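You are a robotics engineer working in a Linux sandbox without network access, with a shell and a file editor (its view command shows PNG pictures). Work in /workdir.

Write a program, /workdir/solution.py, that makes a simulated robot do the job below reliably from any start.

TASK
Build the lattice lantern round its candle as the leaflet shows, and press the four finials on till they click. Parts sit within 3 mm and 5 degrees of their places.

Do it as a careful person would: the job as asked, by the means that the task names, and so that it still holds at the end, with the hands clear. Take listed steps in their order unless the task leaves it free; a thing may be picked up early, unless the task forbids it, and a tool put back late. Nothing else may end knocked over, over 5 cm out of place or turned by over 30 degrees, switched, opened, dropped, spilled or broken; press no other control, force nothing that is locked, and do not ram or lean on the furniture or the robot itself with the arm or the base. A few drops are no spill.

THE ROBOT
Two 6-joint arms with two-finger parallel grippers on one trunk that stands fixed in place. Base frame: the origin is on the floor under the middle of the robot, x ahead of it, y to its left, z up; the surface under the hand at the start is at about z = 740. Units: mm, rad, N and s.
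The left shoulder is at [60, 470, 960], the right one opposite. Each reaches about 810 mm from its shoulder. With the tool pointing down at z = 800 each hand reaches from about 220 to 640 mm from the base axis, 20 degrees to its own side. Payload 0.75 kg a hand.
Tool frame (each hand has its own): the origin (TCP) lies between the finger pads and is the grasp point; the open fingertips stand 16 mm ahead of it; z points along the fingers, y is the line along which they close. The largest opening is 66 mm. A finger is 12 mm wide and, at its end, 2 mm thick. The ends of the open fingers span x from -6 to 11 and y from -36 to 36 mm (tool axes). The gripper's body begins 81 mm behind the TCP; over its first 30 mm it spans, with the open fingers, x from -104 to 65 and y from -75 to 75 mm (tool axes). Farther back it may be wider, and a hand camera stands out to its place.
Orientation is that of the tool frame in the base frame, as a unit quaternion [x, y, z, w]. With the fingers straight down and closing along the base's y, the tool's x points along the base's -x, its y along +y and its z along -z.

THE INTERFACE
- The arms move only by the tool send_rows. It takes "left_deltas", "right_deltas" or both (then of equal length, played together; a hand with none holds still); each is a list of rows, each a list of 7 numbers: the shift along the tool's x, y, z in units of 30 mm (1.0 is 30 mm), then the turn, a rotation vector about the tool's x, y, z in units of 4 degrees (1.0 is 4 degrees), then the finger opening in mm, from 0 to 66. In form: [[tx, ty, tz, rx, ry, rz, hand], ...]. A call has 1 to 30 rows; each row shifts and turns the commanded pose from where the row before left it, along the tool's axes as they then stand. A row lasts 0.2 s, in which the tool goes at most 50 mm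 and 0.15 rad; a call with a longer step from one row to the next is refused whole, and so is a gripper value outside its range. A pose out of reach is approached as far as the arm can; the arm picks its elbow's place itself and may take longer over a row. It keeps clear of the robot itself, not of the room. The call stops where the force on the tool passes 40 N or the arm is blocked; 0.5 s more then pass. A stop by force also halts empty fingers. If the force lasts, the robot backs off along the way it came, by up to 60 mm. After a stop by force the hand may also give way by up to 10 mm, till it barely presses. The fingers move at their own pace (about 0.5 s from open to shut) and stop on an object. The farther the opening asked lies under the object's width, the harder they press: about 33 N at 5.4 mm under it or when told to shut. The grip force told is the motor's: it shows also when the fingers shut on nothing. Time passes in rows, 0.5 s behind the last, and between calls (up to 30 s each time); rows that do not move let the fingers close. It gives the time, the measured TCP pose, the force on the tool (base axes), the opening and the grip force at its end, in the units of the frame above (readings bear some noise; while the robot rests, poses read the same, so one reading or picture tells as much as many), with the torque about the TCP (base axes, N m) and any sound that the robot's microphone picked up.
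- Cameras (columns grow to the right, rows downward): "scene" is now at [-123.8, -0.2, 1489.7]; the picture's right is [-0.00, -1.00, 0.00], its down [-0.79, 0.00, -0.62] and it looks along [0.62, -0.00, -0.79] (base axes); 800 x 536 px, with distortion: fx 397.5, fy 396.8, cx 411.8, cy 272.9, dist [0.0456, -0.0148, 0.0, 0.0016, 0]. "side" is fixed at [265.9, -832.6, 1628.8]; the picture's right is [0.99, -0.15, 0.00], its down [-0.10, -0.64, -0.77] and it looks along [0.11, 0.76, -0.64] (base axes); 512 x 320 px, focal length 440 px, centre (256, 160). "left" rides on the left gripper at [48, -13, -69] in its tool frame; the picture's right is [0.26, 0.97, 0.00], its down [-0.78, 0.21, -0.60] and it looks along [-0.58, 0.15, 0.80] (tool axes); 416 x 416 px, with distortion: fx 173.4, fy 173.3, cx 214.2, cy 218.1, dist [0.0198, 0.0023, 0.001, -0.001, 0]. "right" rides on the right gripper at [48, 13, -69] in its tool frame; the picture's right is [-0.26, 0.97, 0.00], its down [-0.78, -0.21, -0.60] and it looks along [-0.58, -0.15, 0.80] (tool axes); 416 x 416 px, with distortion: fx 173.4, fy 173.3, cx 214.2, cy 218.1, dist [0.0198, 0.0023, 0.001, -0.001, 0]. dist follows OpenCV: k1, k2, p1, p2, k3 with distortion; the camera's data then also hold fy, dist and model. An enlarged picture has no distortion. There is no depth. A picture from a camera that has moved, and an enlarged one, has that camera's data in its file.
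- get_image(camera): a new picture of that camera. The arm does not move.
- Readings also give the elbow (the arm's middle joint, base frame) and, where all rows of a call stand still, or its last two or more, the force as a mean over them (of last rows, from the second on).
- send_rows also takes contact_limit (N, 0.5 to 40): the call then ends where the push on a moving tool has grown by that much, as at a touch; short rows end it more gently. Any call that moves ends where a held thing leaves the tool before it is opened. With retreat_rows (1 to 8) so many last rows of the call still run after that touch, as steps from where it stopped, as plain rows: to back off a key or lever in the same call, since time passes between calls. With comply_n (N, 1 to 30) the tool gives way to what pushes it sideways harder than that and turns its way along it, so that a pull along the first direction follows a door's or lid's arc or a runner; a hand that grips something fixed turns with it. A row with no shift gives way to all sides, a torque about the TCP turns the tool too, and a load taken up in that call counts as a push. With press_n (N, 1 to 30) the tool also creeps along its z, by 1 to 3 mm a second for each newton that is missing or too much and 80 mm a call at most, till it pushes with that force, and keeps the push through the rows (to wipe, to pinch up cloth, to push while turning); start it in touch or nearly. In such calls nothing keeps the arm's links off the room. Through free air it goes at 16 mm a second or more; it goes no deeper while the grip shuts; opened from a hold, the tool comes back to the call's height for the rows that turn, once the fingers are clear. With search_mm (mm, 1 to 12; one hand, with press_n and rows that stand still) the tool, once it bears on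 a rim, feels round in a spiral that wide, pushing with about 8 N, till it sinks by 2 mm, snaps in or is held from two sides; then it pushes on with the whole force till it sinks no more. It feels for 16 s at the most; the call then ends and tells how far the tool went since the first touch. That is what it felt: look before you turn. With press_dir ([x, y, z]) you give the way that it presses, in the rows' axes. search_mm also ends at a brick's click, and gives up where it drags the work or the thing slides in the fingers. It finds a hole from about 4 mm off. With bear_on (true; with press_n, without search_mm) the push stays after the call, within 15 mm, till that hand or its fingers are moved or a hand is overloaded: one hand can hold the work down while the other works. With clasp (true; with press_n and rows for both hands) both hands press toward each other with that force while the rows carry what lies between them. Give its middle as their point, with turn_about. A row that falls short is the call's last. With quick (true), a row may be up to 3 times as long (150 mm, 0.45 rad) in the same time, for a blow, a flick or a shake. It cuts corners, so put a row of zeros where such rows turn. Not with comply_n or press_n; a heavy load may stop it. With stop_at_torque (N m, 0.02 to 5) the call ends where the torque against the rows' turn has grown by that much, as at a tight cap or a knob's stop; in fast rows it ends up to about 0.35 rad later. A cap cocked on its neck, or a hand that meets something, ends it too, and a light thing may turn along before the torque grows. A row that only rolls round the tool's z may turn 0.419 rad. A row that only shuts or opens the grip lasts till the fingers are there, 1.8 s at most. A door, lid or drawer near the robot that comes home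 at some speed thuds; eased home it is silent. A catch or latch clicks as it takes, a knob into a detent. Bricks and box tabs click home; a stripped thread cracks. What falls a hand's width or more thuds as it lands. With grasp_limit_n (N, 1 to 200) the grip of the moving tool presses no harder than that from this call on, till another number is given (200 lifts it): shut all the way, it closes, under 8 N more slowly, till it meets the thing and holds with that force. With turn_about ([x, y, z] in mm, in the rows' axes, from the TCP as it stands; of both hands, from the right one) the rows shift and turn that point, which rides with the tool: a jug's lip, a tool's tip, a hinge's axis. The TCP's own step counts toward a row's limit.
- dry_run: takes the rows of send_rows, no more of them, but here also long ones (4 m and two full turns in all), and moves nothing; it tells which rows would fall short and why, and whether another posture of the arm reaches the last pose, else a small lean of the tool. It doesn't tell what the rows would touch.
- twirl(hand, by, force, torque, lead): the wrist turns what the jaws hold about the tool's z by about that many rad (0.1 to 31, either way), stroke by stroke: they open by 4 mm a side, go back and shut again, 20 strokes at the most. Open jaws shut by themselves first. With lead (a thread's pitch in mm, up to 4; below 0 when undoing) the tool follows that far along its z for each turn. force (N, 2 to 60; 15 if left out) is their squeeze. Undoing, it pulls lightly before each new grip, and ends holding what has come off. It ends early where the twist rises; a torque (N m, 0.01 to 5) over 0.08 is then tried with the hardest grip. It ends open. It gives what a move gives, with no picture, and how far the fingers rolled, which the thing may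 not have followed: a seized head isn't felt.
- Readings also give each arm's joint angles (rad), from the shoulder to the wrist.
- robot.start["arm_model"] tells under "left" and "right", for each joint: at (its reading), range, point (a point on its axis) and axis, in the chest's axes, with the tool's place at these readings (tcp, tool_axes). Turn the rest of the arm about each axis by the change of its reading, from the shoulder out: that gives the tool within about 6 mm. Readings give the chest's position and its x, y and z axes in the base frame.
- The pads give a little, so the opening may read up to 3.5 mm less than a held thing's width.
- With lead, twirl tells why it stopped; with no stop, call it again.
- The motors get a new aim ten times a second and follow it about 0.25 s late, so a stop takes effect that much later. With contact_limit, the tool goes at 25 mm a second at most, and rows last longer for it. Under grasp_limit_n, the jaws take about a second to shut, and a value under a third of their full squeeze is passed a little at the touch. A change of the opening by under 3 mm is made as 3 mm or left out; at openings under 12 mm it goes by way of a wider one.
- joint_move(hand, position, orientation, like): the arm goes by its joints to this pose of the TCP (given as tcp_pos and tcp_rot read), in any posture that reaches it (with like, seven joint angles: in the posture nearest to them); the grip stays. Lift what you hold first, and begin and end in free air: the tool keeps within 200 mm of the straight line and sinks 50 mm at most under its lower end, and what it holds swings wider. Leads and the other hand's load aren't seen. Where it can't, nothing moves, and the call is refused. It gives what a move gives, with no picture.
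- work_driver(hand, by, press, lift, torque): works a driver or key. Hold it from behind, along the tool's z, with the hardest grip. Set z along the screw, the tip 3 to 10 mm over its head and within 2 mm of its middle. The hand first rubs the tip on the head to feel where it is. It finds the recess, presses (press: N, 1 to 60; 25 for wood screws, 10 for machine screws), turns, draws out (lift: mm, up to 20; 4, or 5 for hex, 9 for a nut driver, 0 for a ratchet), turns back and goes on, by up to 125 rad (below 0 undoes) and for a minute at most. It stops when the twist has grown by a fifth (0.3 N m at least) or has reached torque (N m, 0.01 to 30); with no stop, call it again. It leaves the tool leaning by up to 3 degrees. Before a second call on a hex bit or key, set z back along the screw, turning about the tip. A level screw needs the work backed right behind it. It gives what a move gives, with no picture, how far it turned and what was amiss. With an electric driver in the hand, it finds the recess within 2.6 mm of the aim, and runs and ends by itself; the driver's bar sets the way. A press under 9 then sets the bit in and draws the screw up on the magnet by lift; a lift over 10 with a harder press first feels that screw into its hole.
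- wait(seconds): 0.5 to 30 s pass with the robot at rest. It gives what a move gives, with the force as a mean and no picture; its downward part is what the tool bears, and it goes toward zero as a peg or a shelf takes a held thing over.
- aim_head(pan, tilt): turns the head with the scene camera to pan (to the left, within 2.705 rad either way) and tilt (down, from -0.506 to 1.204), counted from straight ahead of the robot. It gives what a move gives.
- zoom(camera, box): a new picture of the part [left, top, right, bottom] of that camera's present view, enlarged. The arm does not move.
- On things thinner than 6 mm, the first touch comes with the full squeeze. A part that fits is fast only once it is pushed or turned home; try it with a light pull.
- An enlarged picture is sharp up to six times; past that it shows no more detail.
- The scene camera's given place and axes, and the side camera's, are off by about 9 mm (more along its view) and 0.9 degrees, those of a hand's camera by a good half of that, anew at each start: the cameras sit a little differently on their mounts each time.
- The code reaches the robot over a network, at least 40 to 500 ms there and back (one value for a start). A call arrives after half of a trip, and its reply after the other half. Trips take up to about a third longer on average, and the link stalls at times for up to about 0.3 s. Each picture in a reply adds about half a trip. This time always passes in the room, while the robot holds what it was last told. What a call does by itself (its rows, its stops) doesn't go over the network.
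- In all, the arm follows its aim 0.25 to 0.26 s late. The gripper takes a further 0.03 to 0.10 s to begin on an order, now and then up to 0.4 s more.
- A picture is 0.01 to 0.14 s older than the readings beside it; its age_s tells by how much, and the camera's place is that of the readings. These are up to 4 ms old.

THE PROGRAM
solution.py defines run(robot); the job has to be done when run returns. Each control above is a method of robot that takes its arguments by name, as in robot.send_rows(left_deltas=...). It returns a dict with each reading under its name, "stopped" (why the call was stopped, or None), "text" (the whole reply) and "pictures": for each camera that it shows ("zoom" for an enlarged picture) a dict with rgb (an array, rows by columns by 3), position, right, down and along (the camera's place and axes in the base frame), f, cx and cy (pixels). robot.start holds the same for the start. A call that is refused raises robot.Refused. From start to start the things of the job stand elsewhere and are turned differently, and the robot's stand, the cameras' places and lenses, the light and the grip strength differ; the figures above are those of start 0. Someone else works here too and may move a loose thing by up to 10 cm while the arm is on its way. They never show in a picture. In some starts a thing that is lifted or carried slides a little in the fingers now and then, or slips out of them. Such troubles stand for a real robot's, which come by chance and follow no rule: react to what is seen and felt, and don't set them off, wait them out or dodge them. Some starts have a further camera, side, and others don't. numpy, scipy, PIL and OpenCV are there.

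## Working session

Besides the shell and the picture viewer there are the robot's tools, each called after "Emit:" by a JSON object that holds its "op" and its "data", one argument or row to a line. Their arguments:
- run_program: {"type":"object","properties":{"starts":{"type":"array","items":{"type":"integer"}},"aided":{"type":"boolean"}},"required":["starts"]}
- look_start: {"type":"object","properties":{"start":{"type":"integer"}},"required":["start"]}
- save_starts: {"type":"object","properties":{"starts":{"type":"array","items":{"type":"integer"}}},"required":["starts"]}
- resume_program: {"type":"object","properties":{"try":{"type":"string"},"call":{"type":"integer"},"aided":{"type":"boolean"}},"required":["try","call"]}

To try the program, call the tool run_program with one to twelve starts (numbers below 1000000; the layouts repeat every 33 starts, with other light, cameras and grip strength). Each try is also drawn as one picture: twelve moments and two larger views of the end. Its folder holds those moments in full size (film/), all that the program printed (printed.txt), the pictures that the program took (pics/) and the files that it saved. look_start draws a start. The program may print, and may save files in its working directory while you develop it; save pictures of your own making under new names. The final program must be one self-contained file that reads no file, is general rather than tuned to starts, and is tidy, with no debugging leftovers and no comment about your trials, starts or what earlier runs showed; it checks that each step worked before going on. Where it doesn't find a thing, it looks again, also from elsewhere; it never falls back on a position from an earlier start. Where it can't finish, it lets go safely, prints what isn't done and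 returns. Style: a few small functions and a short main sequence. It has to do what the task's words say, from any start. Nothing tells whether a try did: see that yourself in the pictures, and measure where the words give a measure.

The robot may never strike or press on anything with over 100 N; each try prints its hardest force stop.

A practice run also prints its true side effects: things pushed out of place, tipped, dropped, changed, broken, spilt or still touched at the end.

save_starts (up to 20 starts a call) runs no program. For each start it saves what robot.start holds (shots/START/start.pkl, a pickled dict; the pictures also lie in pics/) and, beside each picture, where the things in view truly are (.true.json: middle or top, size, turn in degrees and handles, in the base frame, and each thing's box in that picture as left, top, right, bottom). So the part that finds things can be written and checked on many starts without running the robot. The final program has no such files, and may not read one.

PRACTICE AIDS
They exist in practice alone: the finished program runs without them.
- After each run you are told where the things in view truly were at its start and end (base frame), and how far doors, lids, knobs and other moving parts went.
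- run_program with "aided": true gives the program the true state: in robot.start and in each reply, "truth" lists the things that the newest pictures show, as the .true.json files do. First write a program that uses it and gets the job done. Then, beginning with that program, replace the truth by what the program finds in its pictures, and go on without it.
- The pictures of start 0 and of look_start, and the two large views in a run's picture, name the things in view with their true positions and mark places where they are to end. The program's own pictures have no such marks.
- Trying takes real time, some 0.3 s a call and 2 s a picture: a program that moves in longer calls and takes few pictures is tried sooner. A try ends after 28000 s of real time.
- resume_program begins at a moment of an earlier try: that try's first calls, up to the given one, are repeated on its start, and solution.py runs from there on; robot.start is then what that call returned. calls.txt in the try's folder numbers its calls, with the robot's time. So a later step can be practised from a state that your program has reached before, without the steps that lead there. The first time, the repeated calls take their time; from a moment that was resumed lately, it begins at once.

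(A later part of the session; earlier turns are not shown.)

Emit:
{"op": "run_program", "data": {
  "starts": [48,66,73]
}}

```text
start 48: the program ran to its end; ended at 156 s after 66 calls; force stops 0; side effects: none; picture: runs/022_start48/film.png
truly, at the start (base frame, mm): lantern base middle [553.0, -3.0, 754.0], turned 156.0 degrees; brass candle socket middle [367.0, -125.0, 751.0], turned -159.0 degrees; battery candle middle [367.0, 124.0, 774.0], turned -52.0 degrees; grooved post middle [441.0, 145.0, 830.0], turned -90.0 degrees; grooved post middle [497.0, 145.0, 830.0], turned -90.0 degrees; grooved post middle [553.0, 145.0, 830.0], turned -90.0 degrees; grooved post middle [609.0, 145.0, 830.0], turned -90.0 degrees; lattice pane middle [444.0, -180.0, 810.0], turned -90.0 degrees; lattice pane middle [498.0, -180.0, 810.0], turned -90.0 degrees; lattice pane middle [552.0, -180.0, 810.0], turned -90.0 degrees; lattice pane middle [606.0, -180.0, 810.0], turned -90.0 degrees; crown frame middle [620.0, 253.0, 754.0], turned -3.0 degrees; lattice grille middle [373.0, 255.0, 757.0], turned -83.0 degrees; finial middle [416.0, -281.0, 749.0], turned 144.0 degrees; finial middle [413.0, -330.0, 749.0], turned -32.0 degrees; finial middle [492.0, -294.0, 749.0], turned 94.0 degrees
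truly, at the end (base frame, mm): lantern base middle [553.0, -3.0, 754.0], turned 156.0 degrees; brass candle socket middle [367.0, -125.0, 751.0], turned -159.0 degrees; battery candle middle [367.0, 124.0, 774.0], turned -52.0 degrees; grooved post middle [441.0, 145.0, 830.0], turned -90.0 degrees; grooved post middle [497.0, 145.0, 830.0], turned -90.0 degrees; grooved post middle [553.0, 145.0, 830.0], turned -90.0 degrees; grooved post middle [609.0, 145.0, 830.0], turned -90.0 degrees; lattice pane middle [444.0, -180.0, 810.0], turned -90.0 degrees; lattice pane middle [498.0, -180.0, 810.0], turned -90.0 degrees; lattice pane middle [552.0, -180.0, 810.0], turned -90.0 degrees; lattice pane middle [606.0, -180.0, 810.0], turned -90.0 degrees; crown frame middle [620.0, 253.0, 754.0], turned -3.0 degrees; lattice grille middle [373.0, 255.0, 757.0], turned -83.0 degrees; finial middle [416.0, -281.0, 749.0], turned 144.0 degrees; finial middle [413.0, -330.0, 749.0], turned -32.0 degrees; finial middle [492.0, -294.0, 749.0], turned 94.0 degrees
.78 -390.0 375.0
leaflet [268.22 -70.08] 0.0
refit True base 0.91 [ 0. -0. -0.  0. -0.  0.]
      [s001]
search crown [633.22 249.54 745.47] 0.83 0.97
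search grille [385.9  254.13 739.87] 0.87 0.99
search socket [ 375.66 -126.1   739.58] 0.67 0.69
search candle [378.15 122.79 740.2 ] 0.64 0.96
search finial [ 434.93 -282.12  749.12] 0.7 0.99
search finial [ 406.73 -333.48  749.06] 0.61 0.9
search finial [ 323.36 -257.82  748.88] 0.7 0.85
search finial [ 507.61 -306.57  749.  ] 0.77 0.85
calib [ 0.31  0.69  1.02  0.42  1.49 -0.44] 0.52 [ 0.53 -8.51 -6.43  1.11 -3.76  2.86]
calib [ 0.23  0.74  0.97  0.52  1.52 -0.64] 0.5 [-1.21 -8.44 -6.79  0.82 -3.76  2.81]
   FORCE [-6.2, 1.4, -0.7]
calib [ 0.22  0.78  0.9   0.51  1.56 -0.95] 0.5 [-3.15 -7.34 -6.1   0.55 -4.27  2.88]
   FORCE [-7.6, 1.1, -0.2]
calib [ 0.17  0.9   0.74  0.59  1.64 -1.51] 0.44 [-11.52   1.82  -3.42   1.4   -3.28   2.83]
   FORCE [7.6, 0.0, -1.1]
calib [ 0.09  0.87  0.93  0.72  1.53 -1.83] 0.48 [-8.63 -3.8  -3.03 -0.52 -3.89  3.1 ]
   FORCE [6.0, -0.3, -0.5]
calib [ 0.24  0.7   1.01  0.48  1.42 -1.87] 0.49 [-8.68 -7.19 -5.19 -1.29 -3.99  2.48]
calib [ 0.27  0.77  0.87  0.43  1.5  -2.15] 0.42 [-8.37 -6.2  -1.64 -1.77 -4.16  3.34]
calib [ 0.6   0.73  0.79 -0.05  1.53 -1.82] 0.5 [-9.98 -6.98 -1.11 -1.22 -4.28  2.53]
   FORCE [5.2, -4.5, 1.0]
calib [ 0.69  0.64  0.95 -0.17  1.38 -2.37] 0.58 [-10.19  -2.52   1.35  -2.23  -3.58   2.57]
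calib [ 0.01  0.5   1.78  1.14  1.12 -0.  ] 0.56 [-0.82 -6.31  2.78 -0.18 -1.94  0.39]
calib [ 1.28  1.14  0.64 -0.96  1.47  0.97] 0.58 [-9.8  -3.97 -6.7  -0.02 -0.1   0.64]
calib [ 1.23  0.83  1.14 -0.96  0.75  1.08] 0.55 [-5.6  -0.49  0.96  0.05 -0.13  0.65]
calib [ 1.09  0.27  2.12 -1.32  0.77  0.88] 0.5 [ 0.45 -0.55 -1.3  -0.02 -0.3  -0.08]
calib [ 0.79  0.09  2.21 -0.95  0.33  0.45] 0.46 [-0.89 -0.85 -0.25  0.02 -0.24  0.12]
calib [ 0.89  0.15  2.13 -1.18  0.43 -2.2 ] 0.69 [ 0.65  1.39 -0.99  0.06  0.48  0.11]
calib [ 0.22  0.28  1.89  0.82  0.74 -2.05] 0.51 [-0.43 -1.53 -0.69 -0.3   0.07 -0.01]
calib [ 0.23  0.37  1.66  0.64  0.9  -2.35] 0.51 [-0.35 -0.93 -0.27 -0.19  0.07 -0.05]
calib [ 0.29  0.37  1.59  0.5   0.93 -2.36] 0.53 [-0.55 -0.98 -0.29 -0.21  0.22 -0.04]
calib [ 0.26  0.34  1.67  0.56  0.92 -1.4 ] 0.5 [ 0.05 -1.53 -0.21 -0.29 -0.19 -0.03]
calib [ 0.01  0.57  1.65  1.01  1.16 -1.27] 0.53 [ 1.35 -1.99  1.16 -0.29 -0.48 -0.22]
Stopped: the left hand's camera could not be matched to the table. Not done: socket, candle, post, pane, crown, finial, grille.

start 66: the program ran to its end; ended at 2145 s after 817 calls; force stops 0; side effects: lantern pane0 on the floor; picture: runs/022_start66/film.png
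truly, at the start (base frame, mm): lantern base middle [576.0, 92.0, 754.0], turned -99.0 degrees; brass candle socket middle [409.0, 171.0, 751.0], turned 29.0 degrees; battery candle middle [364.0, -32.0, 774.0], turned 42.0 degrees; grooved post middle [441.0, 245.0, 830.0], turned -90.0 degrees; grooved post middle [497.0, 245.0, 830.0], turned -90.0 degrees; grooved post middle [553.0, 245.0, 830.0], turned -90.0 degrees; grooved post middle [609.0, 245.0, 830.0], turned -90.0 degrees; lattice pane middle [444.0, -80.0, 810.0], turned -90.0 degrees; lattice pane middle [498.0, -80.0, 810.0], turned -90.0 degrees; lattice pane middle [552.0, -80.0, 810.0], turned -90.0 degrees; lattice pane middle [606.0, -80.0, 810.0], turned -90.0 degrees; crown frame middle [580.0, 390.0, 755.0], turned -158.0 degrees; lattice grille middle [353.0, 380.0, 757.0], turned -102.0 degrees; finial middle [458.0, -222.0, 749.0], turned -135.0 degrees; finial middle [380.0, 56.0, 749.0], turned 72.0 degrees; finial middle [433.0, 20.0, 749.0], turned 81.0 degrees
truly, at the end (base frame, mm): lantern base middle [398.0, 34.0, 774.0], turned -42.0 degrees; brass candle socket middle [393.0, 37.0, 792.0], turned -27.0 degrees; battery candle middle [387.0, 43.0, 818.0], turned -2.0 degrees; grooved post middle [448.0, 54.0, 867.0], turned 137.0 degrees; grooved post middle [377.0, 126.0, 834.0], turned -133.0 degrees; grooved post middle [404.0, -141.0, 750.0], turned 2.0 degrees; grooved post middle [303.0, 45.0, 834.0], turned -43.0 degrees; lattice pane middle [123.0, -229.0, 33.0], turned 118.0 degrees; lattice pane middle [479.0, 124.0, 770.0], turned -177.0 degrees; lattice pane middle [552.0, -80.0, 810.0], turned -90.0 degrees; lattice pane middle [606.0, -89.0, 823.0], turned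 -90.0 degrees; crown frame middle [580.0, 390.0, 755.0], turned -158.0 degrees; lattice grille middle [353.0, 380.0, 757.0], turned -102.0 degrees; finial middle [458.0, -222.0, 749.0], turned -135.0 degrees; finial middle [349.0, 267.0, 749.0], turned -39.0 degrees; finial middle [453.0, 403.0, 749.0], turned 128.0 degrees
.    0.05  0.   -0.01  0.01]
      [s118]
search pane [648.6  -76.35 742.22] 0.27 0.65
search pane [647.73 -76.25 742.41] 0.26 0.7
search pane [658.76 -99.91 742.11] 0.17 0.54
search pane [739.88  15.36 741.99] 0.22 0.85
CHECKPOINT 774 ['pos', 'pos', 'pos', 'pos', 'pan', 'bas', 'soc', 'can']
plan pane 1.29 0 2 1.29 right 42.0
sight pane 0.61 [-2.6   0.93  0.35  0.05 -0.08 -3.9 ]
      [s119]
   FORCE [5.7, 2.6, -0.7]
   settle [-0.9  -0.35  0.73]
   settle [ 0.19 -0.42 -1.18]
grasp 4.2 [-1.09  0.21 -0.61 -0.07 -0.11  0.08]
   refine pane 0.52 0.48 [ 0.29 -0.06  0.16 -0.01 -2.99 -0.31]
      [s120]
   refine post 0.68 0.69 [-0.27  0.64 -0.06  0.53  0.61  0.47]
   refine pane 0.61 0.64 [ 0.11  0.    0.14  0.11 -0.68 -0.04]
      [s121]
   FORCE [3.0, 7.9, 0.4]
   settle [-3.89  3.39 -1.  ]
   settle [-1.83 -0.86  0.43]
   settle [-1.38 -0.13  0.38]
   settle [-0.56 -0.38  0.39]
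over [ -0.56  -0.38 133.89  -0.06   0.01  -0.1 ]
down 124 [  0.87   0.96 126.29   0.39  -0.08  -0.42] [2.4, 6.6, 1.3]
down 110 [  0.18   2.   112.76   0.41  -0.24  -0.26] [2.8, 4.5, 0.3]
down 55 [ 1.32  0.24 54.14  0.23 -0.18 -0.32] [0.4, 0.2, 0.8]
down 0 [ 0.87  1.51  0.32  0.16 -0.24 -0.14] [1.6, 0.2, 1.0]
pressed 4 [ 1.25  0.41 -0.74 -0.02 -0.2  -0.28] [1.1, 0.4, 7.2]
   refine post 0.55 0.55 [-0.41 -0.36 -0.07 -0.08  0.02 -0.48]
   refine pane 0.0 0.0 [ 0.  0. -0.  0. -0. -0.]
TROUBLE the hand's camera has lost the pane 3.8
HEARD  thud, thud
   refine pane rack 0.49 0.5 [-0.59 -0.38  0.22 -0.04  0.02 -0.08]
   refine pane 0.47 0.53 [ 1.26 -0.07  1.66 -0.78 -4.41 -0.01]
      [s122]
   FORCE [-6.2, -4.3, -1.3]
   settle [ 0.01 -0.36 -0.22]
over [ 0.01 -0.36 33.28 -0.   -0.06  0.21]
down 24 [ 0.42 -0.35 23.35  0.03 -0.26  0.07] [2.3, 0.1, 1.3]
down 10 [ 0.13 -0.23 10.08 -0.03 -0.23  0.29] [-1.7, -0.8, 0.4]
down 0 [ 0.81  1.1   1.47  0.13 -0.13  0.19] [0.0, 0.3, 0.5]
pressed 4 [ 0.08  0.65  0.12  0.03 -0.11  0.19] [-0.9, 0.6, 7.9]
   refine pane rack 0.56 0.6 [ 0.05 -0.05  0.12 -0.   -0.03  0.2 ]
   refine pane 0.56 0.55 [ 0.07  0.    0.04 -0.04  0.14 -0.06]
      [s123]
seen [ 0.11  0.35 -0.1  -0.08 -0.1   0.06]
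Moving the pane: the hand's camera has lost the pane.
refit True post 0.12 [-1.43  2.56 -0.02 -0.01 -0.02  5.68]
      [s124]
search post [352.13  77.98 739.98] 0.14 1.0
search post [429.84 127.59 740.03] 0.15 1.0
search post [412.18  90.77 739.97] 0.14 1.0
search post [357.26  15.32 740.02] 0.14 1.0
Stopped: the lantern was not found. Not done: pane, crown, finial, grille.

start 73: the program ran to its end; ended at 1615 s after 824 calls; force stops 0; side effects: none; picture: runs/022_start73/film.png
truly, at the start (base frame, mm): lantern base middle [464.0, 102.0, 754.0], turned 96.0 degrees; brass candle socket middle [298.0, 25.0, 751.0], turned 45.0 degrees; battery candle middle [425.0, 334.0, 774.0], turned 117.0 degrees; grooved post middle [391.0, 245.0, 830.0], turned -90.0 degrees; grooved post middle [447.0, 245.0, 830.0], turned -90.0 degrees; grooved post middle [503.0, 245.0, 830.0], turned -90.0 degrees; grooved post middle [559.0, 245.0, 830.0], turned -90.0 degrees; lattice pane middle [394.0, -80.0, 810.0], turned -90.0 degrees; lattice pane middle [448.0, -80.0, 810.0], turned -90.0 degrees; lattice pane middle [502.0, -80.0, 810.0], turned -90.0 degrees; lattice pane middle [556.0, -80.0, 810.0], turned -90.0 degrees; crown frame middle [550.0, 424.0, 754.0], turned 91.0 degrees; lattice grille middle [355.0, 470.0, 758.0], turned -101.0 degrees; finial middle [617.0, -79.0, 749.0], turned -142.0 degrees; finial middle [311.0, -59.0, 749.0], turned -99.0 degrees; finial middle [512.0, -174.0, 749.0], turned 52.0 degrees
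truly, at the end (base frame, mm): lantern base middle [374.0, 124.0, 754.0], turned 75.0 degrees; brass candle socket middle [375.0, 123.0, 773.0], turned -15.0 degrees; battery candle middle [376.0, 123.0, 800.0], turned -108.0 degrees; grooved post middle [308.0, 86.0, 832.0], turned -15.0 degrees; grooved post middle [412.0, 57.0, 832.0], turned 74.0 degrees; grooved post middle [441.0, 161.0, 832.0], turned 165.0 degrees; grooved post middle [336.0, 190.0, 832.0], turned -105.0 degrees; lattice pane middle [389.0, 176.0, 826.0], turned -16.0 degrees; lattice pane middle [361.0, 72.0, 826.0], turned -15.0 degrees; lattice pane middle [502.0, -70.0, 823.0], turned -90.0 degrees; lattice pane middle [322.0, 138.0, 826.0], turned -105.0 degrees; crown frame middle [550.0, 424.0, 754.0], turned 91.0 degrees; lattice grille middle [355.0, 470.0, 758.0], turned -101.0 degrees; finial middle [617.0, -79.0, 749.0], turned -142.0 degrees; finial middle [311.0, -59.0, 749.0], turned -99.0 degrees; finial middle [512.0, -174.0, 749.0], turned 52.0 degrees
POINT 775 ['pos', 'pos', 'pos', 'pos', 'pan', 'pan', 'bas', 'soc', 'can']
plan pane 51.86 0 1 0.86 right 35.0
sight pane 0.55 [-1.61  1.95  0.54 -0.05 -0.19 -1.45]
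      [s122]
   settle [2.16 0.53 1.41]
   settle [-2.   -0.96 -2.57]
   settle [ 2.03 -0.05  2.76]
   settle [-0.15 -0.35 -1.14]
grasp 3.8 [-0.94 -0.14 -0.73  0.03 -0.1  -0.01]
   refine pane 0.48 0.54 [ 1.68  0.17  0.14 -0.28 -0.96 -0.08]
      [s123]
   refine post 0.66 0.66 [ 0.12  1.02 -0.03 -0.03 -0.03  0.42]
   refine pane 0.5 0.47 [ 0.07  0.02 -0.06 -0.04 -0.03  0.03]
      [s124]
   FORCE [2.9, 5.5, 0.6]
   settle [-0.1  -0.64 -3.02]
   settle [0.75 1.21 0.31]
   settle [ 0.39 -0.16  1.9 ]
over [  0.39  -0.16 135.4    0.05  -0.11   0.11]
down 124 [  1.1    2.14 130.58   0.74  -0.25  -0.12] [1.7, 4.1, 2.7]
   refine post 0.65 0.65 [ 0.2  -0.21  0.02 -0.08 -0.01  0.1 ]
   refine pane 0.54 0.56 [ 0.1  -0.   -0.05 -0.06  0.17  0.04]
      [s125]
   FORCE [3.5, 7.8, 1.6]
   settle [-0.18 -0.2  -2.78]
   settle [-0.93  0.84 -0.99]
   FORCE [4.0, 6.5, 1.5]
   settle [0.37 1.29 1.94]
   FORCE [3.2, 5.6, 1.4]
   settle [-0.7  -0.85 -3.69]
   settle [ 0.09 -0.58  3.45]
   settle [1.1  0.2  1.21]
over [ -0.48  -0.89 133.01  -0.16   0.09   0.01]
down 124 [ -0.95   0.91 124.76   0.28  -0.02   0.31] [3.2, 7.6, 1.7]
down 110 [ -0.95  -0.37 108.52  -0.11   0.19   0.05] [1.4, 2.7, 1.2]
down 55 [-0.43  0.63 53.02 -0.07  0.17  0.08] [0.5, -0.6, 1.2]
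down 0 [-0.3   1.6  -0.29  0.1   0.16  0.1 ] [-0.6, -0.2, 3.9]
pressed 4 [ 0.14  2.1  -0.36  0.22  0.    0.12] [-1.0, 0.3, 6.2]
   refine post 0.44 0.45 [-1.18 -0.7  -0.11 -0.11  0.12 -0.37]
   refine pane 0.65 0.71 [-0.25  0.04 -0.32 -0.5  -0.88  0.12]
      [s126]
seen [-0.07  2.91  0.36  1.04  0.16  0.67]
refit True post 0.64 [-0.03  0.05  0.05 -0.02  0.01  0.01]
      [s127]
refit True pane 0.54 [ 0.12  0.21  0.21  0.04 -0.39  0.33]
      [s128]
refit True finial 0.77 [ 0.03  0.01 -0.01 -0.   -0.   -0.  ]
      [s129]
refit False pane 0.43 [ 0.22  0.85  0.03  0.01 -0.07 -0.61]
search finial [ 646.84 -110.74  749.02] 0.27 0.59
search finial [ 644.56 -118.31  748.74] 0.33 0.35
search finial [ 632.65 -113.32  748.82] 0.25 0.52
search finial [625.55  -3.72 749.42] 0.32 0.38
search finial [ 639.23 -116.11  739.95] 0.19 0.66
search finial [ 619.68 -120.68  740.09] 0.14 0.61
CHECKPOINT 824 ['pos', 'pos', 'pos', 'pos', 'pan', 'pan', 'pan', 'bas', 'soc', 'can']
plan pane 51 0 0 inf left 0.0
Stopped: no hand can move the pane. Not done: pane, crown, finial, grille.
```

```bash
cd /workdir; wc -l src/*; cat src/10_geometry.py src/20_shapes.py src/22_parts.py src/30_vision.py
```

```text
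   68 src/10_geometry.py
   92 src/20_shapes.py
   90 src/22_parts.py
  115 src/30_vision.py
  105 src/40_search.py
  225 src/45_bench.py
  186 src/50_arm.py
  140 src/60_room.py
  190 src/65_plan.py
  184 src/70_handle.py
   75 src/90_main.py
   20 src/98_debug.py
 1490 total
"""Builds the lattice lantern. Lengths are in mm, angles in rad, poses are 4 x 4 matrices."""
import contextlib
import copy
import functools
import itertools

import cv2
import numpy as np
from scipy.optimize import linear_sum_assignment
from scipy.spatial import ConvexHull
from scipy.spatial.transform import Rotation

TABLE = 740.0
DEG = np.pi / 180
QUARTER = np.pi / 2


# ---------------------------------------------------------------- poses

def pose(place=(0, 0, 0), axes=np.eye(3)):
    m = np.eye(4)
    m[:3, :3], m[:3, 3] = axes, place
    return m


def shift(x=0.0, y=0.0, z=0.0):
    return pose((x, y, z))


def turn(axis, angle):
    """Turn about "x", "y" or "z"; an array of angles gives an array of poses."""
    i, j = {"x": (1, 2), "y": (2, 0), "z": (0, 1)}[axis]
    m = np.tile(np.eye(4), np.shape(angle) + (1, 1))
    m[..., i, i] = m[..., j, j] = np.cos(angle)
    m[..., j, i] = np.sin(angle)
    m[..., i, j] = -np.sin(angle)
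    return m


inv = np.linalg.inv


def apply(m, points):
    return np.asarray(points) @ np.swapaxes(m[..., :3, :3], -1, -2) + (
        m[:3, 3] if m.ndim == 2 else m[..., None, :3, 3])


def from_twist(twist):
    return pose(twist[:3], Rotation.from_rotvec(twist[3:]).as_matrix())


def to_twist(m):
    return np.r_[m[:3, 3], Rotation.from_matrix(m[:3, :3]).as_rotvec()]


def apart(a, b):
    """Distance and angle between two poses."""
    twist = to_twist(inv(a) @ b)
    return np.linalg.norm(twist[:3]), np.linalg.norm(twist[3:])


def heading(m):
    return np.arctan2(m[1, 0], m[0, 0])


def spread(*values):
    """Uncertainty of a pose from three values in mm and three in degrees."""
    return np.array(values) * [1, 1, 1, DEG, DEG, DEG]


# ---------------------------------------------------------------- shapes of the things

CORNERS = [(-1, -1), (1, -1), (1, 1), (-1, 1)]


class Shape:
    """Edges and coloured spots to be matched in pictures, and convex solids that hide and obstruct."""

    def __init__(self, name=""):
        self.name = name
        self.points, self.tangents = np.zeros((0, 3)), np.zeros((0, 3))
        self.cones, self.solids, self.hulls, self.spots = [], [], [], []

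    def paint(self, colour, *points):
        self.spots += [(colour, point) for point in points]
        return self

    def unpainted(self):
        bare = copy.copy(self)
        bare.spots = []
        return bare

    def add(self, points, tangents):
        self.points = np.vstack([self.points, points])
        self.tangents = np.vstack([self.tangents, tangents])
        return self

    def line(self, a, b, step=6.0):
        way = np.subtract(b, a, dtype=float)
        length = np.linalg.norm(way)
        n = max(2, round(length / step))
        return self.add(a + np.outer(np.arange(1, n + 1) / (n + 1), way), np.tile(way / length, (n, 1)))

    def loop(self, corners, step=6.0):
        for a, b in zip(corners, corners[1:] + corners[:1]):
            self.line(a, b, step)
        return self

    def square(self, half, z, at=(0, 0), step=6.0):
        hx, hy = np.broadcast_to(half, 2)
        return self.loop([(at[0] + a * hx, at[1] + b * hy, z) for a, b in CORNERS], step)

    def circle(self, radius, z, at=(0, 0), n=24):
        c, s = np.cos(np.arange(n) * 2 * np.pi / n), np.sin(np.arange(n) * 2 * np.pi / n)
        return self.add(np.c_[at[0] + radius * c, at[1] + radius * s, z + 0 * c], np.c_[-s, c, 0 * c])

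    def solid(self, corners):
        self.solids.append(np.unique(np.round(ConvexHull(corners).equations, 4), axis=0))
        self.hulls.append(np.array(corners, float))
        return self

    def block(self, half, z0, z1, at=(0, 0), step=None):
        """A box; with a step, its edges are matched too."""
        hx, hy = np.broadcast_to(half, 2)
        corners = [(at[0] + a * hx, at[1] + b * hy) for a, b in CORNERS]
        if step:
            self.square(half, z0, at, step).square(half, z1, at, step)
            for corner in corners:
                self.line((*corner, z0), (*corner, z1), step)
        return self.solid([(*corner, z) for corner in corners for z in (z0, z1)])

    def turned(self, *profile):
        """A convex body round the z axis, from (radius, z) pairs."""
        self.cones += zip(profile, profile[1:])
        around = np.arange(16) * np.pi / 8
        return self.solid([(r * np.cos(a), r * np.sin(a), z) for r, z in profile for a in around])

    def outline(self, eye):
        """Edge points and their directions, with the flanks of round bodies as seen from the eye."""
        seen = Shape().add(self.points, self.tangents)
        for (r0, z0), (r1, z1) in self.cones:
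            cosine = (r0 + (r1 - r0) * (eye[2] - z0) / (z1 - z0)) / (np.hypot(*eye[:2]) + 1e-9)
            for side in (-1, 1) if abs(cosine) < 0.98 else ():
                a = np.arctan2(eye[1], eye[0]) + side * np.arccos(cosine)
                seen.line((r0 * np.cos(a), r0 * np.sin(a), z0), (r1 * np.cos(a), r1 * np.sin(a), z1), 2.5)
        return seen.points, seen.tangents

    def hides(self, eye, points):
        hidden = np.zeros(len(points), bool)
        for planes in self.solids:
            rate = (points - eye) @ planes[:, :3].T
            meet = -(planes[:, :3] @ eye + planes[:, 3] + 0.15) / np.where(abs(rate) < 1e-9, 1e-9, rate)
            enter, leave = np.where(rate < 0, meet, 0).max(1), np.where(rate >= 0, meet, 1).min(1)
            hidden |= np.maximum(enter, 0) < np.minimum(leave, 1)
        return hidden

    def distance(self, points):
        """From the boxes round the solids to each point; below zero inside."""
        gaps = [np.maximum(hull.min(0) - points, points - hull.max(0)) for hull in self.hulls]
        return np.min([np.linalg.norm(np.maximum(g, 0), axis=-1) + np.minimum(g.max(-1), 0) for g in gaps], 0)


def base_shape():
    shape = Shape("base").block(75, 0, 22, step=8).turned((29, 22), (29, 28)).circle(24.5, 28).circle(29, 28)
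    for a, b in CORNERS:
        shape.square(6.2, 22, (54 * a, 54 * b), 3).paint("walnut", (30 * a, 55 * b, 22), (55 * a, 30 * b, 22))
    return shape.paint("walnut", (0, 0, 22))


def post_shape():
    """The origin is under the shaft; the grooves face +x and +y."""
    shape = Shape("post").block(10, 0, 130).block(5.9, -15, 0, step=3).square(10, 0, step=4)
    shape.turned((4, 130), (4, 153.4), (2.4, 155)).circle(2.4, 155, n=8)
    section = [(-10, -10), (10, -10), (10, -3), (5, -3), (5, 3), (10, 3),
               (10, 10), (3, 10), (3, 5), (-3, 5), (-3, 10), (-10, 10)]
    for corner in section:
        if 5 not in corner:
            shape.line((*corner, 0), (*corner, 130), 10)
    shape.loop([(*corner, 130) for corner in section], 4)
    return shape.paint("walnut", (0, 0, 115), (0, 0, 70), (0, 0, 25)).paint("maple", (0, 0, 147))


def pane_shape():
    shape = Shape("pane").block((48.5, 2.5), 0, 129, step=8)
    for y in (-2.5, 2.5):
        shape.loop([(-38.8, y, 8.7), (38.8, y, 8.7), (38.8, y, 120.3), (-38.8, y, 120.3)], 10)
        for flank in (-1.25, 1.25):
            for x in (-19.5, 0, 19.5):
                shape.add([(x + flank, y, z) for z in (20, 58, 77, 112)], [(0, 0, 1)] * 4)
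            for z in (30.7, 45.8, 89.8, 103.8):
                shape.add([(x, y, z + flank) for x in (-30, -10, 10, 30)], [(1, 0, 0)] * 4)
    return shape.paint("maple", (-30, 0, 125), (30, 0, 125), (-44, 0, 95), (44, 0, 95))


def crown_shape():
    shape = Shape("crown")
    for (a, b), z in itertools.product(CORNERS, (0, 14)):
        shape.circle(4.4, z, (54 * a, 54 * b), 10).line((70 * a, 70 * b, z / 2), (70 * a, 70 * b, 7 + z / 2))
        shape.paint("walnut", (54 * a, 30 * b, 14) if z else (30 * a, 54 * b, 14))
    for side, z in ((-53, 0), (53, 14)):
        shape.block((17, 70), 0, 14, (side, 0)).block((70, 17), 0, 14, (0, side))
        shape.square(70, z, step=8).square(36, z, step=8)
    return shape


def grille_shape():
    shape = Shape("grille").block(42, 6, 11, step=6).block(35.5, 0, 6)
    shape.turned((7, 11), (10, 24), (10, 32), (7, 35)).circle(7, 35, n=12)
    for a, b in itertools.product((-21, 0, 21), repeat=2):
        if a or b:
            shape.square(7, 11, (a, b), 5).paint("cherry", (a * 5 / 3, b * 5 / 3, 11))
    return shape


def hand_shape(opening):
    shape = Shape("hand")
    for side in (-1, 1):
        shape.solid([(x, side * (opening / 2 + y), z) for z, xs, ys in
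                     ((16, (-4, 6), (0, 2)), (-24, (-17, 18), (3, 18)), (-38, (-22, 23), (4, 21)),
                      (-54, (-16, 16), (5, 21))) for x in xs for y in ys])
    shape.block((22, 68), -82, -54).block(32, -135, -82).block(30, -230, -135)
    return shape.block((30, 22), -125, -82, (-76, 0))


BASE, POST, PANE, CROWN, GRILLE = base_shape(), post_shape(), pane_shape(), crown_shape(), grille_shape()
SOCKET = (Shape("socket").turned((24, 0), (24, 22)).circle(24, 0).circle(24, 22).circle(20.5, 22)
          .paint("brass", *[(22 * a, b, 11) for a in (-1, 1) for b in (-8, 0, 8)]))
CANDLE = (Shape("candle").turned((18.5, 0), (18.5, 48.5)).circle(18.5, 0, n=16).circle(17, 50, n=32)
          .turned((2, 50), (4.1, 57), (1, 68)).paint("flame", (0, 0, 57), (0, 0, 59), (0, 0, 61))
          .paint("wax", (0, 0, 20), (0, 12, 45), (0, -12, 45)))
FINIAL = (Shape("finial").turned((9, 0), (9, 17), (6, 21.5), (1, 25)).circle(9, 0, n=16).circle(4.5, 0, n=10)
          .paint("maple", (0, 0, 11), (0, 0, 17), *[(3.5 * a, 3.5 * b, 9) for a, b in CORNERS]))
POST_RACK = (Shape("post rack").block((105.5, 17.3), 0, 20, (84, 0), 10)
             .paint("pine", (-17, 0, 20), (-21, 0, 10)))
PANE_RACK = (Shape("pane rack").block((102, 58.2), 0, 36, (81, 0), 10)
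             .paint("pine", (-14, 0, 36), (-21, -40, 18), (-21, 40, 18)))
LEAFLET = Shape("leaflet").square((201, 157), 0, (0, 157), 12).block((206, 162), -100, 0, (0, 157))
RACKS = {POST: (POST_RACK, [shift(56 * k, 0, 20) @ turn("z", -QUARTER) for k in range(4)]),
         PANE: (PANE_RACK, [shift(54 * k, 0, 6) @ turn("z", -QUARTER) for k in range(4)])}

# Each part's places in the frame of the base.
ROUND = turn("z", np.arange(24) * 15 * DEG)
SQUARE = turn("z", np.arange(4) * QUARTER)
SEATS = {SOCKET: [shift(z=22)],
         CANDLE: [shift(z=26)],
         POST: list(SQUARE @ shift(-54, -54, 22)),
         PANE: list(SQUARE @ shift(0, -54, 22)),
         CROWN: [shift(z=152)],
         FINIAL: list(SQUARE @ shift(-54, -54, 166)),
         GRILLE: [shift(z=160)]}


# ---------------------------------------------------------------- matching shapes to pictures

def edges_in_sight(eye, shape, where, cover):
    points, tangents = shape.outline(apply(inv(where), eye))
    points, tangents = apply(where, points), tangents @ where[:3, :3].T
    for other, place in [(shape, where), *cover]:
        back = inv(place)
        keep = ~other.hides(apply(back, eye), apply(back, points))
        points, tangents = points[keep], tangents[keep]
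    return points, tangents


class View:
    """An enlarged picture, and the pose of the camera that took it."""

    def __init__(self, picture):
        self.image = cv2.GaussianBlur(np.float32(picture["rgb"]), (0, 0), 0.8)
        self.focal, self.centre = picture["f"], np.array([picture["cx"], picture["cy"]], float)
        axes = np.array([picture["right"], picture["down"], picture["along"]]).T
        self.pose = pose(picture["position"], Rotation.from_matrix(axes).as_matrix())

    def project(self, points):
        local = apply(inv(self.pose), points)
        return local[..., :2] / np.maximum(local[..., 2:], 1) * self.focal + self.centre

    def edges(self, shape, where, cover):
        """The edge points of a shape that show in the picture, and their directions."""
        points, tangents = edges_in_sight(self.pose[:3, 3], shape, where, cover)
        pixels = self.project(points)
        keep = ((pixels > 4) & (pixels < np.array(self.image.shape[1::-1]) - 5)).all(1)
        keep &= apply(inv(self.pose), points)[:, 2] > 8
        return points[keep], tangents[keep]

    def across(self, points, tangents, reach):
        """Contrast along the normal of each edge point, and how its pixel moves that way per mm."""
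        pixels = self.project(points)
        along = self.project(points + 0.01 * tangents) - pixels
        along /= np.linalg.norm(along, axis=1, keepdims=True) + 1e-12
        normal = along[:, ::-1] * [1, -1]
        rate = np.stack([((self.project(points + 0.01 * e) - pixels) * normal).sum(1) * 100
                         for e in np.eye(3)], 1)
        line = pixels[:, None] + np.arange(-reach - 1, reach + 2)[:, None] * normal[:, None]
        colour = np.mean([cv2.remap(self.image, np.float32(line + k * along[:, None]), None, cv2.INTER_LINEAR,
                                    borderMode=cv2.BORDER_REPLICATE) for k in (-2, 0, 2)], 0)
        change = np.linalg.norm(colour[:, 2:] - colour[:, :-2], axis=2) / 2
        return change / (cv2.blur(colour.mean(2), (9, 1))[:, 1:-1] + 40), rate


def coarse_step(contrast, rates, sigma):
    """The twist within about two sigma that lays most edge points on edges, by annealed sampling."""
    rng = np.random.default_rng(0)
    reach, contrast = contrast.shape[1] // 2, contrast / (contrast + 0.12)
    tried = np.vstack([np.zeros(6), rng.normal(size=(3000, 6)) * sigma])
    blur = 0.24 * np.median(np.linalg.norm(rates * sigma, axis=1))
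    while True:
        width = max(blur, 0.7)
        ridge = (cv2.GaussianBlur(contrast, (0, 1), width, sigmaY=0.01)
                 - 0.7 * cv2.GaussianBlur(contrast, (0, 1), 3 * width, sigmaY=0.01))
        columns = np.clip(np.rint(tried @ rates.T).astype(int) + reach, 0, 2 * reach)
        score = ridge[np.arange(len(ridge)), columns].mean(1) * (1 - 0.015 * ((tried / sigma) ** 2).sum(1))
        best = tried[np.argsort(-score)[:60]]
        if blur <= 0.7:
            return best[0]
        scatter = inv(rates.T @ rates * 4 / len(rates) / width ** 2 + np.diag(4 / sigma ** 2))
        tried = np.vstack([best, np.repeat(best, 14, 0) + rng.normal(size=(840, 6)) @ np.linalg.cholesky(scatter).T])
        blur *= 0.62


def nearest_edges(contrast, width):
    """For each edge point: the offset of the likeliest edge in pixels, and a weight for it."""
    reach, inner = contrast.shape[1] // 2, contrast[:, 1:-1]
    merit = ((inner >= contrast[:, :-2]) & (inner > contrast[:, 2:])) * inner / (inner + 0.12)
    merit = merit * np.exp(-0.5 * (np.arange(1 - reach, reach) / (width + 1)) ** 2)
    column = merit.argmax(1) + 1
    a, b, c = (contrast[np.arange(len(contrast)), column + k] for k in (-1, 0, 1))
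    offset = column - reach + np.clip(0.5 * (a - c) / np.minimum(a - 2 * b + c, -1e-9), -0.5, 0.5)
    return offset, (merit.max(1) > 0) * b ** 2 / (b ** 2 + 0.04 ** 2) / (1 + (offset / width) ** 2) ** 2


def match(views, body, pivot, sigma, cover=()):
    """Moves a rigid body, a list of (shape, pose), onto the edges in the views.

    Sigma is its uncertainty about the pivot. Returns the move, the share of its edges that were
    found, and the information that the views give about a twist of the moved pivot."""
    def measure(twist, reach):
        frame = pivot @ from_twist(twist)
        placed = [(shape, frame @ inv(pivot) @ where) for shape, where in body]
        contrasts, rates = [np.zeros((0, 2 * reach + 1), np.float32)], [np.zeros((0, 6))]
        for view, (i, part) in itertools.product(views, enumerate(placed)):
            points, tangents = view.edges(*part, [*placed[:i], *placed[i + 1:], *cover])
            if len(points):
                contrast, rate = view.across(points, tangents, reach)
                rate = rate @ pivot[:3, :3]
                contrasts.append(contrast)
                rates.append(np.c_[rate, np.cross((points - frame[:3, 3]) @ pivot[:3, :3], rate)])
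        return np.vstack(contrasts), np.vstack(rates)

    twist, reach = np.zeros(6), 2
    for stage, size in enumerate((0, 1, 1 / 3, 3, 2, 1.5, 1.2, 1.2)):
        contrast, rates = measure(twist, reach)
        if len(rates) < 8:
            return np.eye(4), 0.0, np.zeros((6, 6))
        if stage == 0:
            reach = int(np.clip(2.5 * np.percentile(np.linalg.norm(rates * sigma, axis=1), 90), 7, 90))
        elif stage < 3:
            twist = twist + coarse_step(contrast, rates, sigma * size)
            reach = max(reach // 3, 7) if stage == 1 else 7
        else:
            offset, weight = nearest_edges(contrast, size)
            information = rates.T @ (rates * weight[:, None]) / 4
            twist = twist + np.linalg.solve(information + np.diag(sigma ** -2),
                                            rates.T @ (weight * offset) / 4 - twist / sigma ** 2)
    return pivot @ from_twist(twist) @ inv(pivot), weight.mean(), information
```

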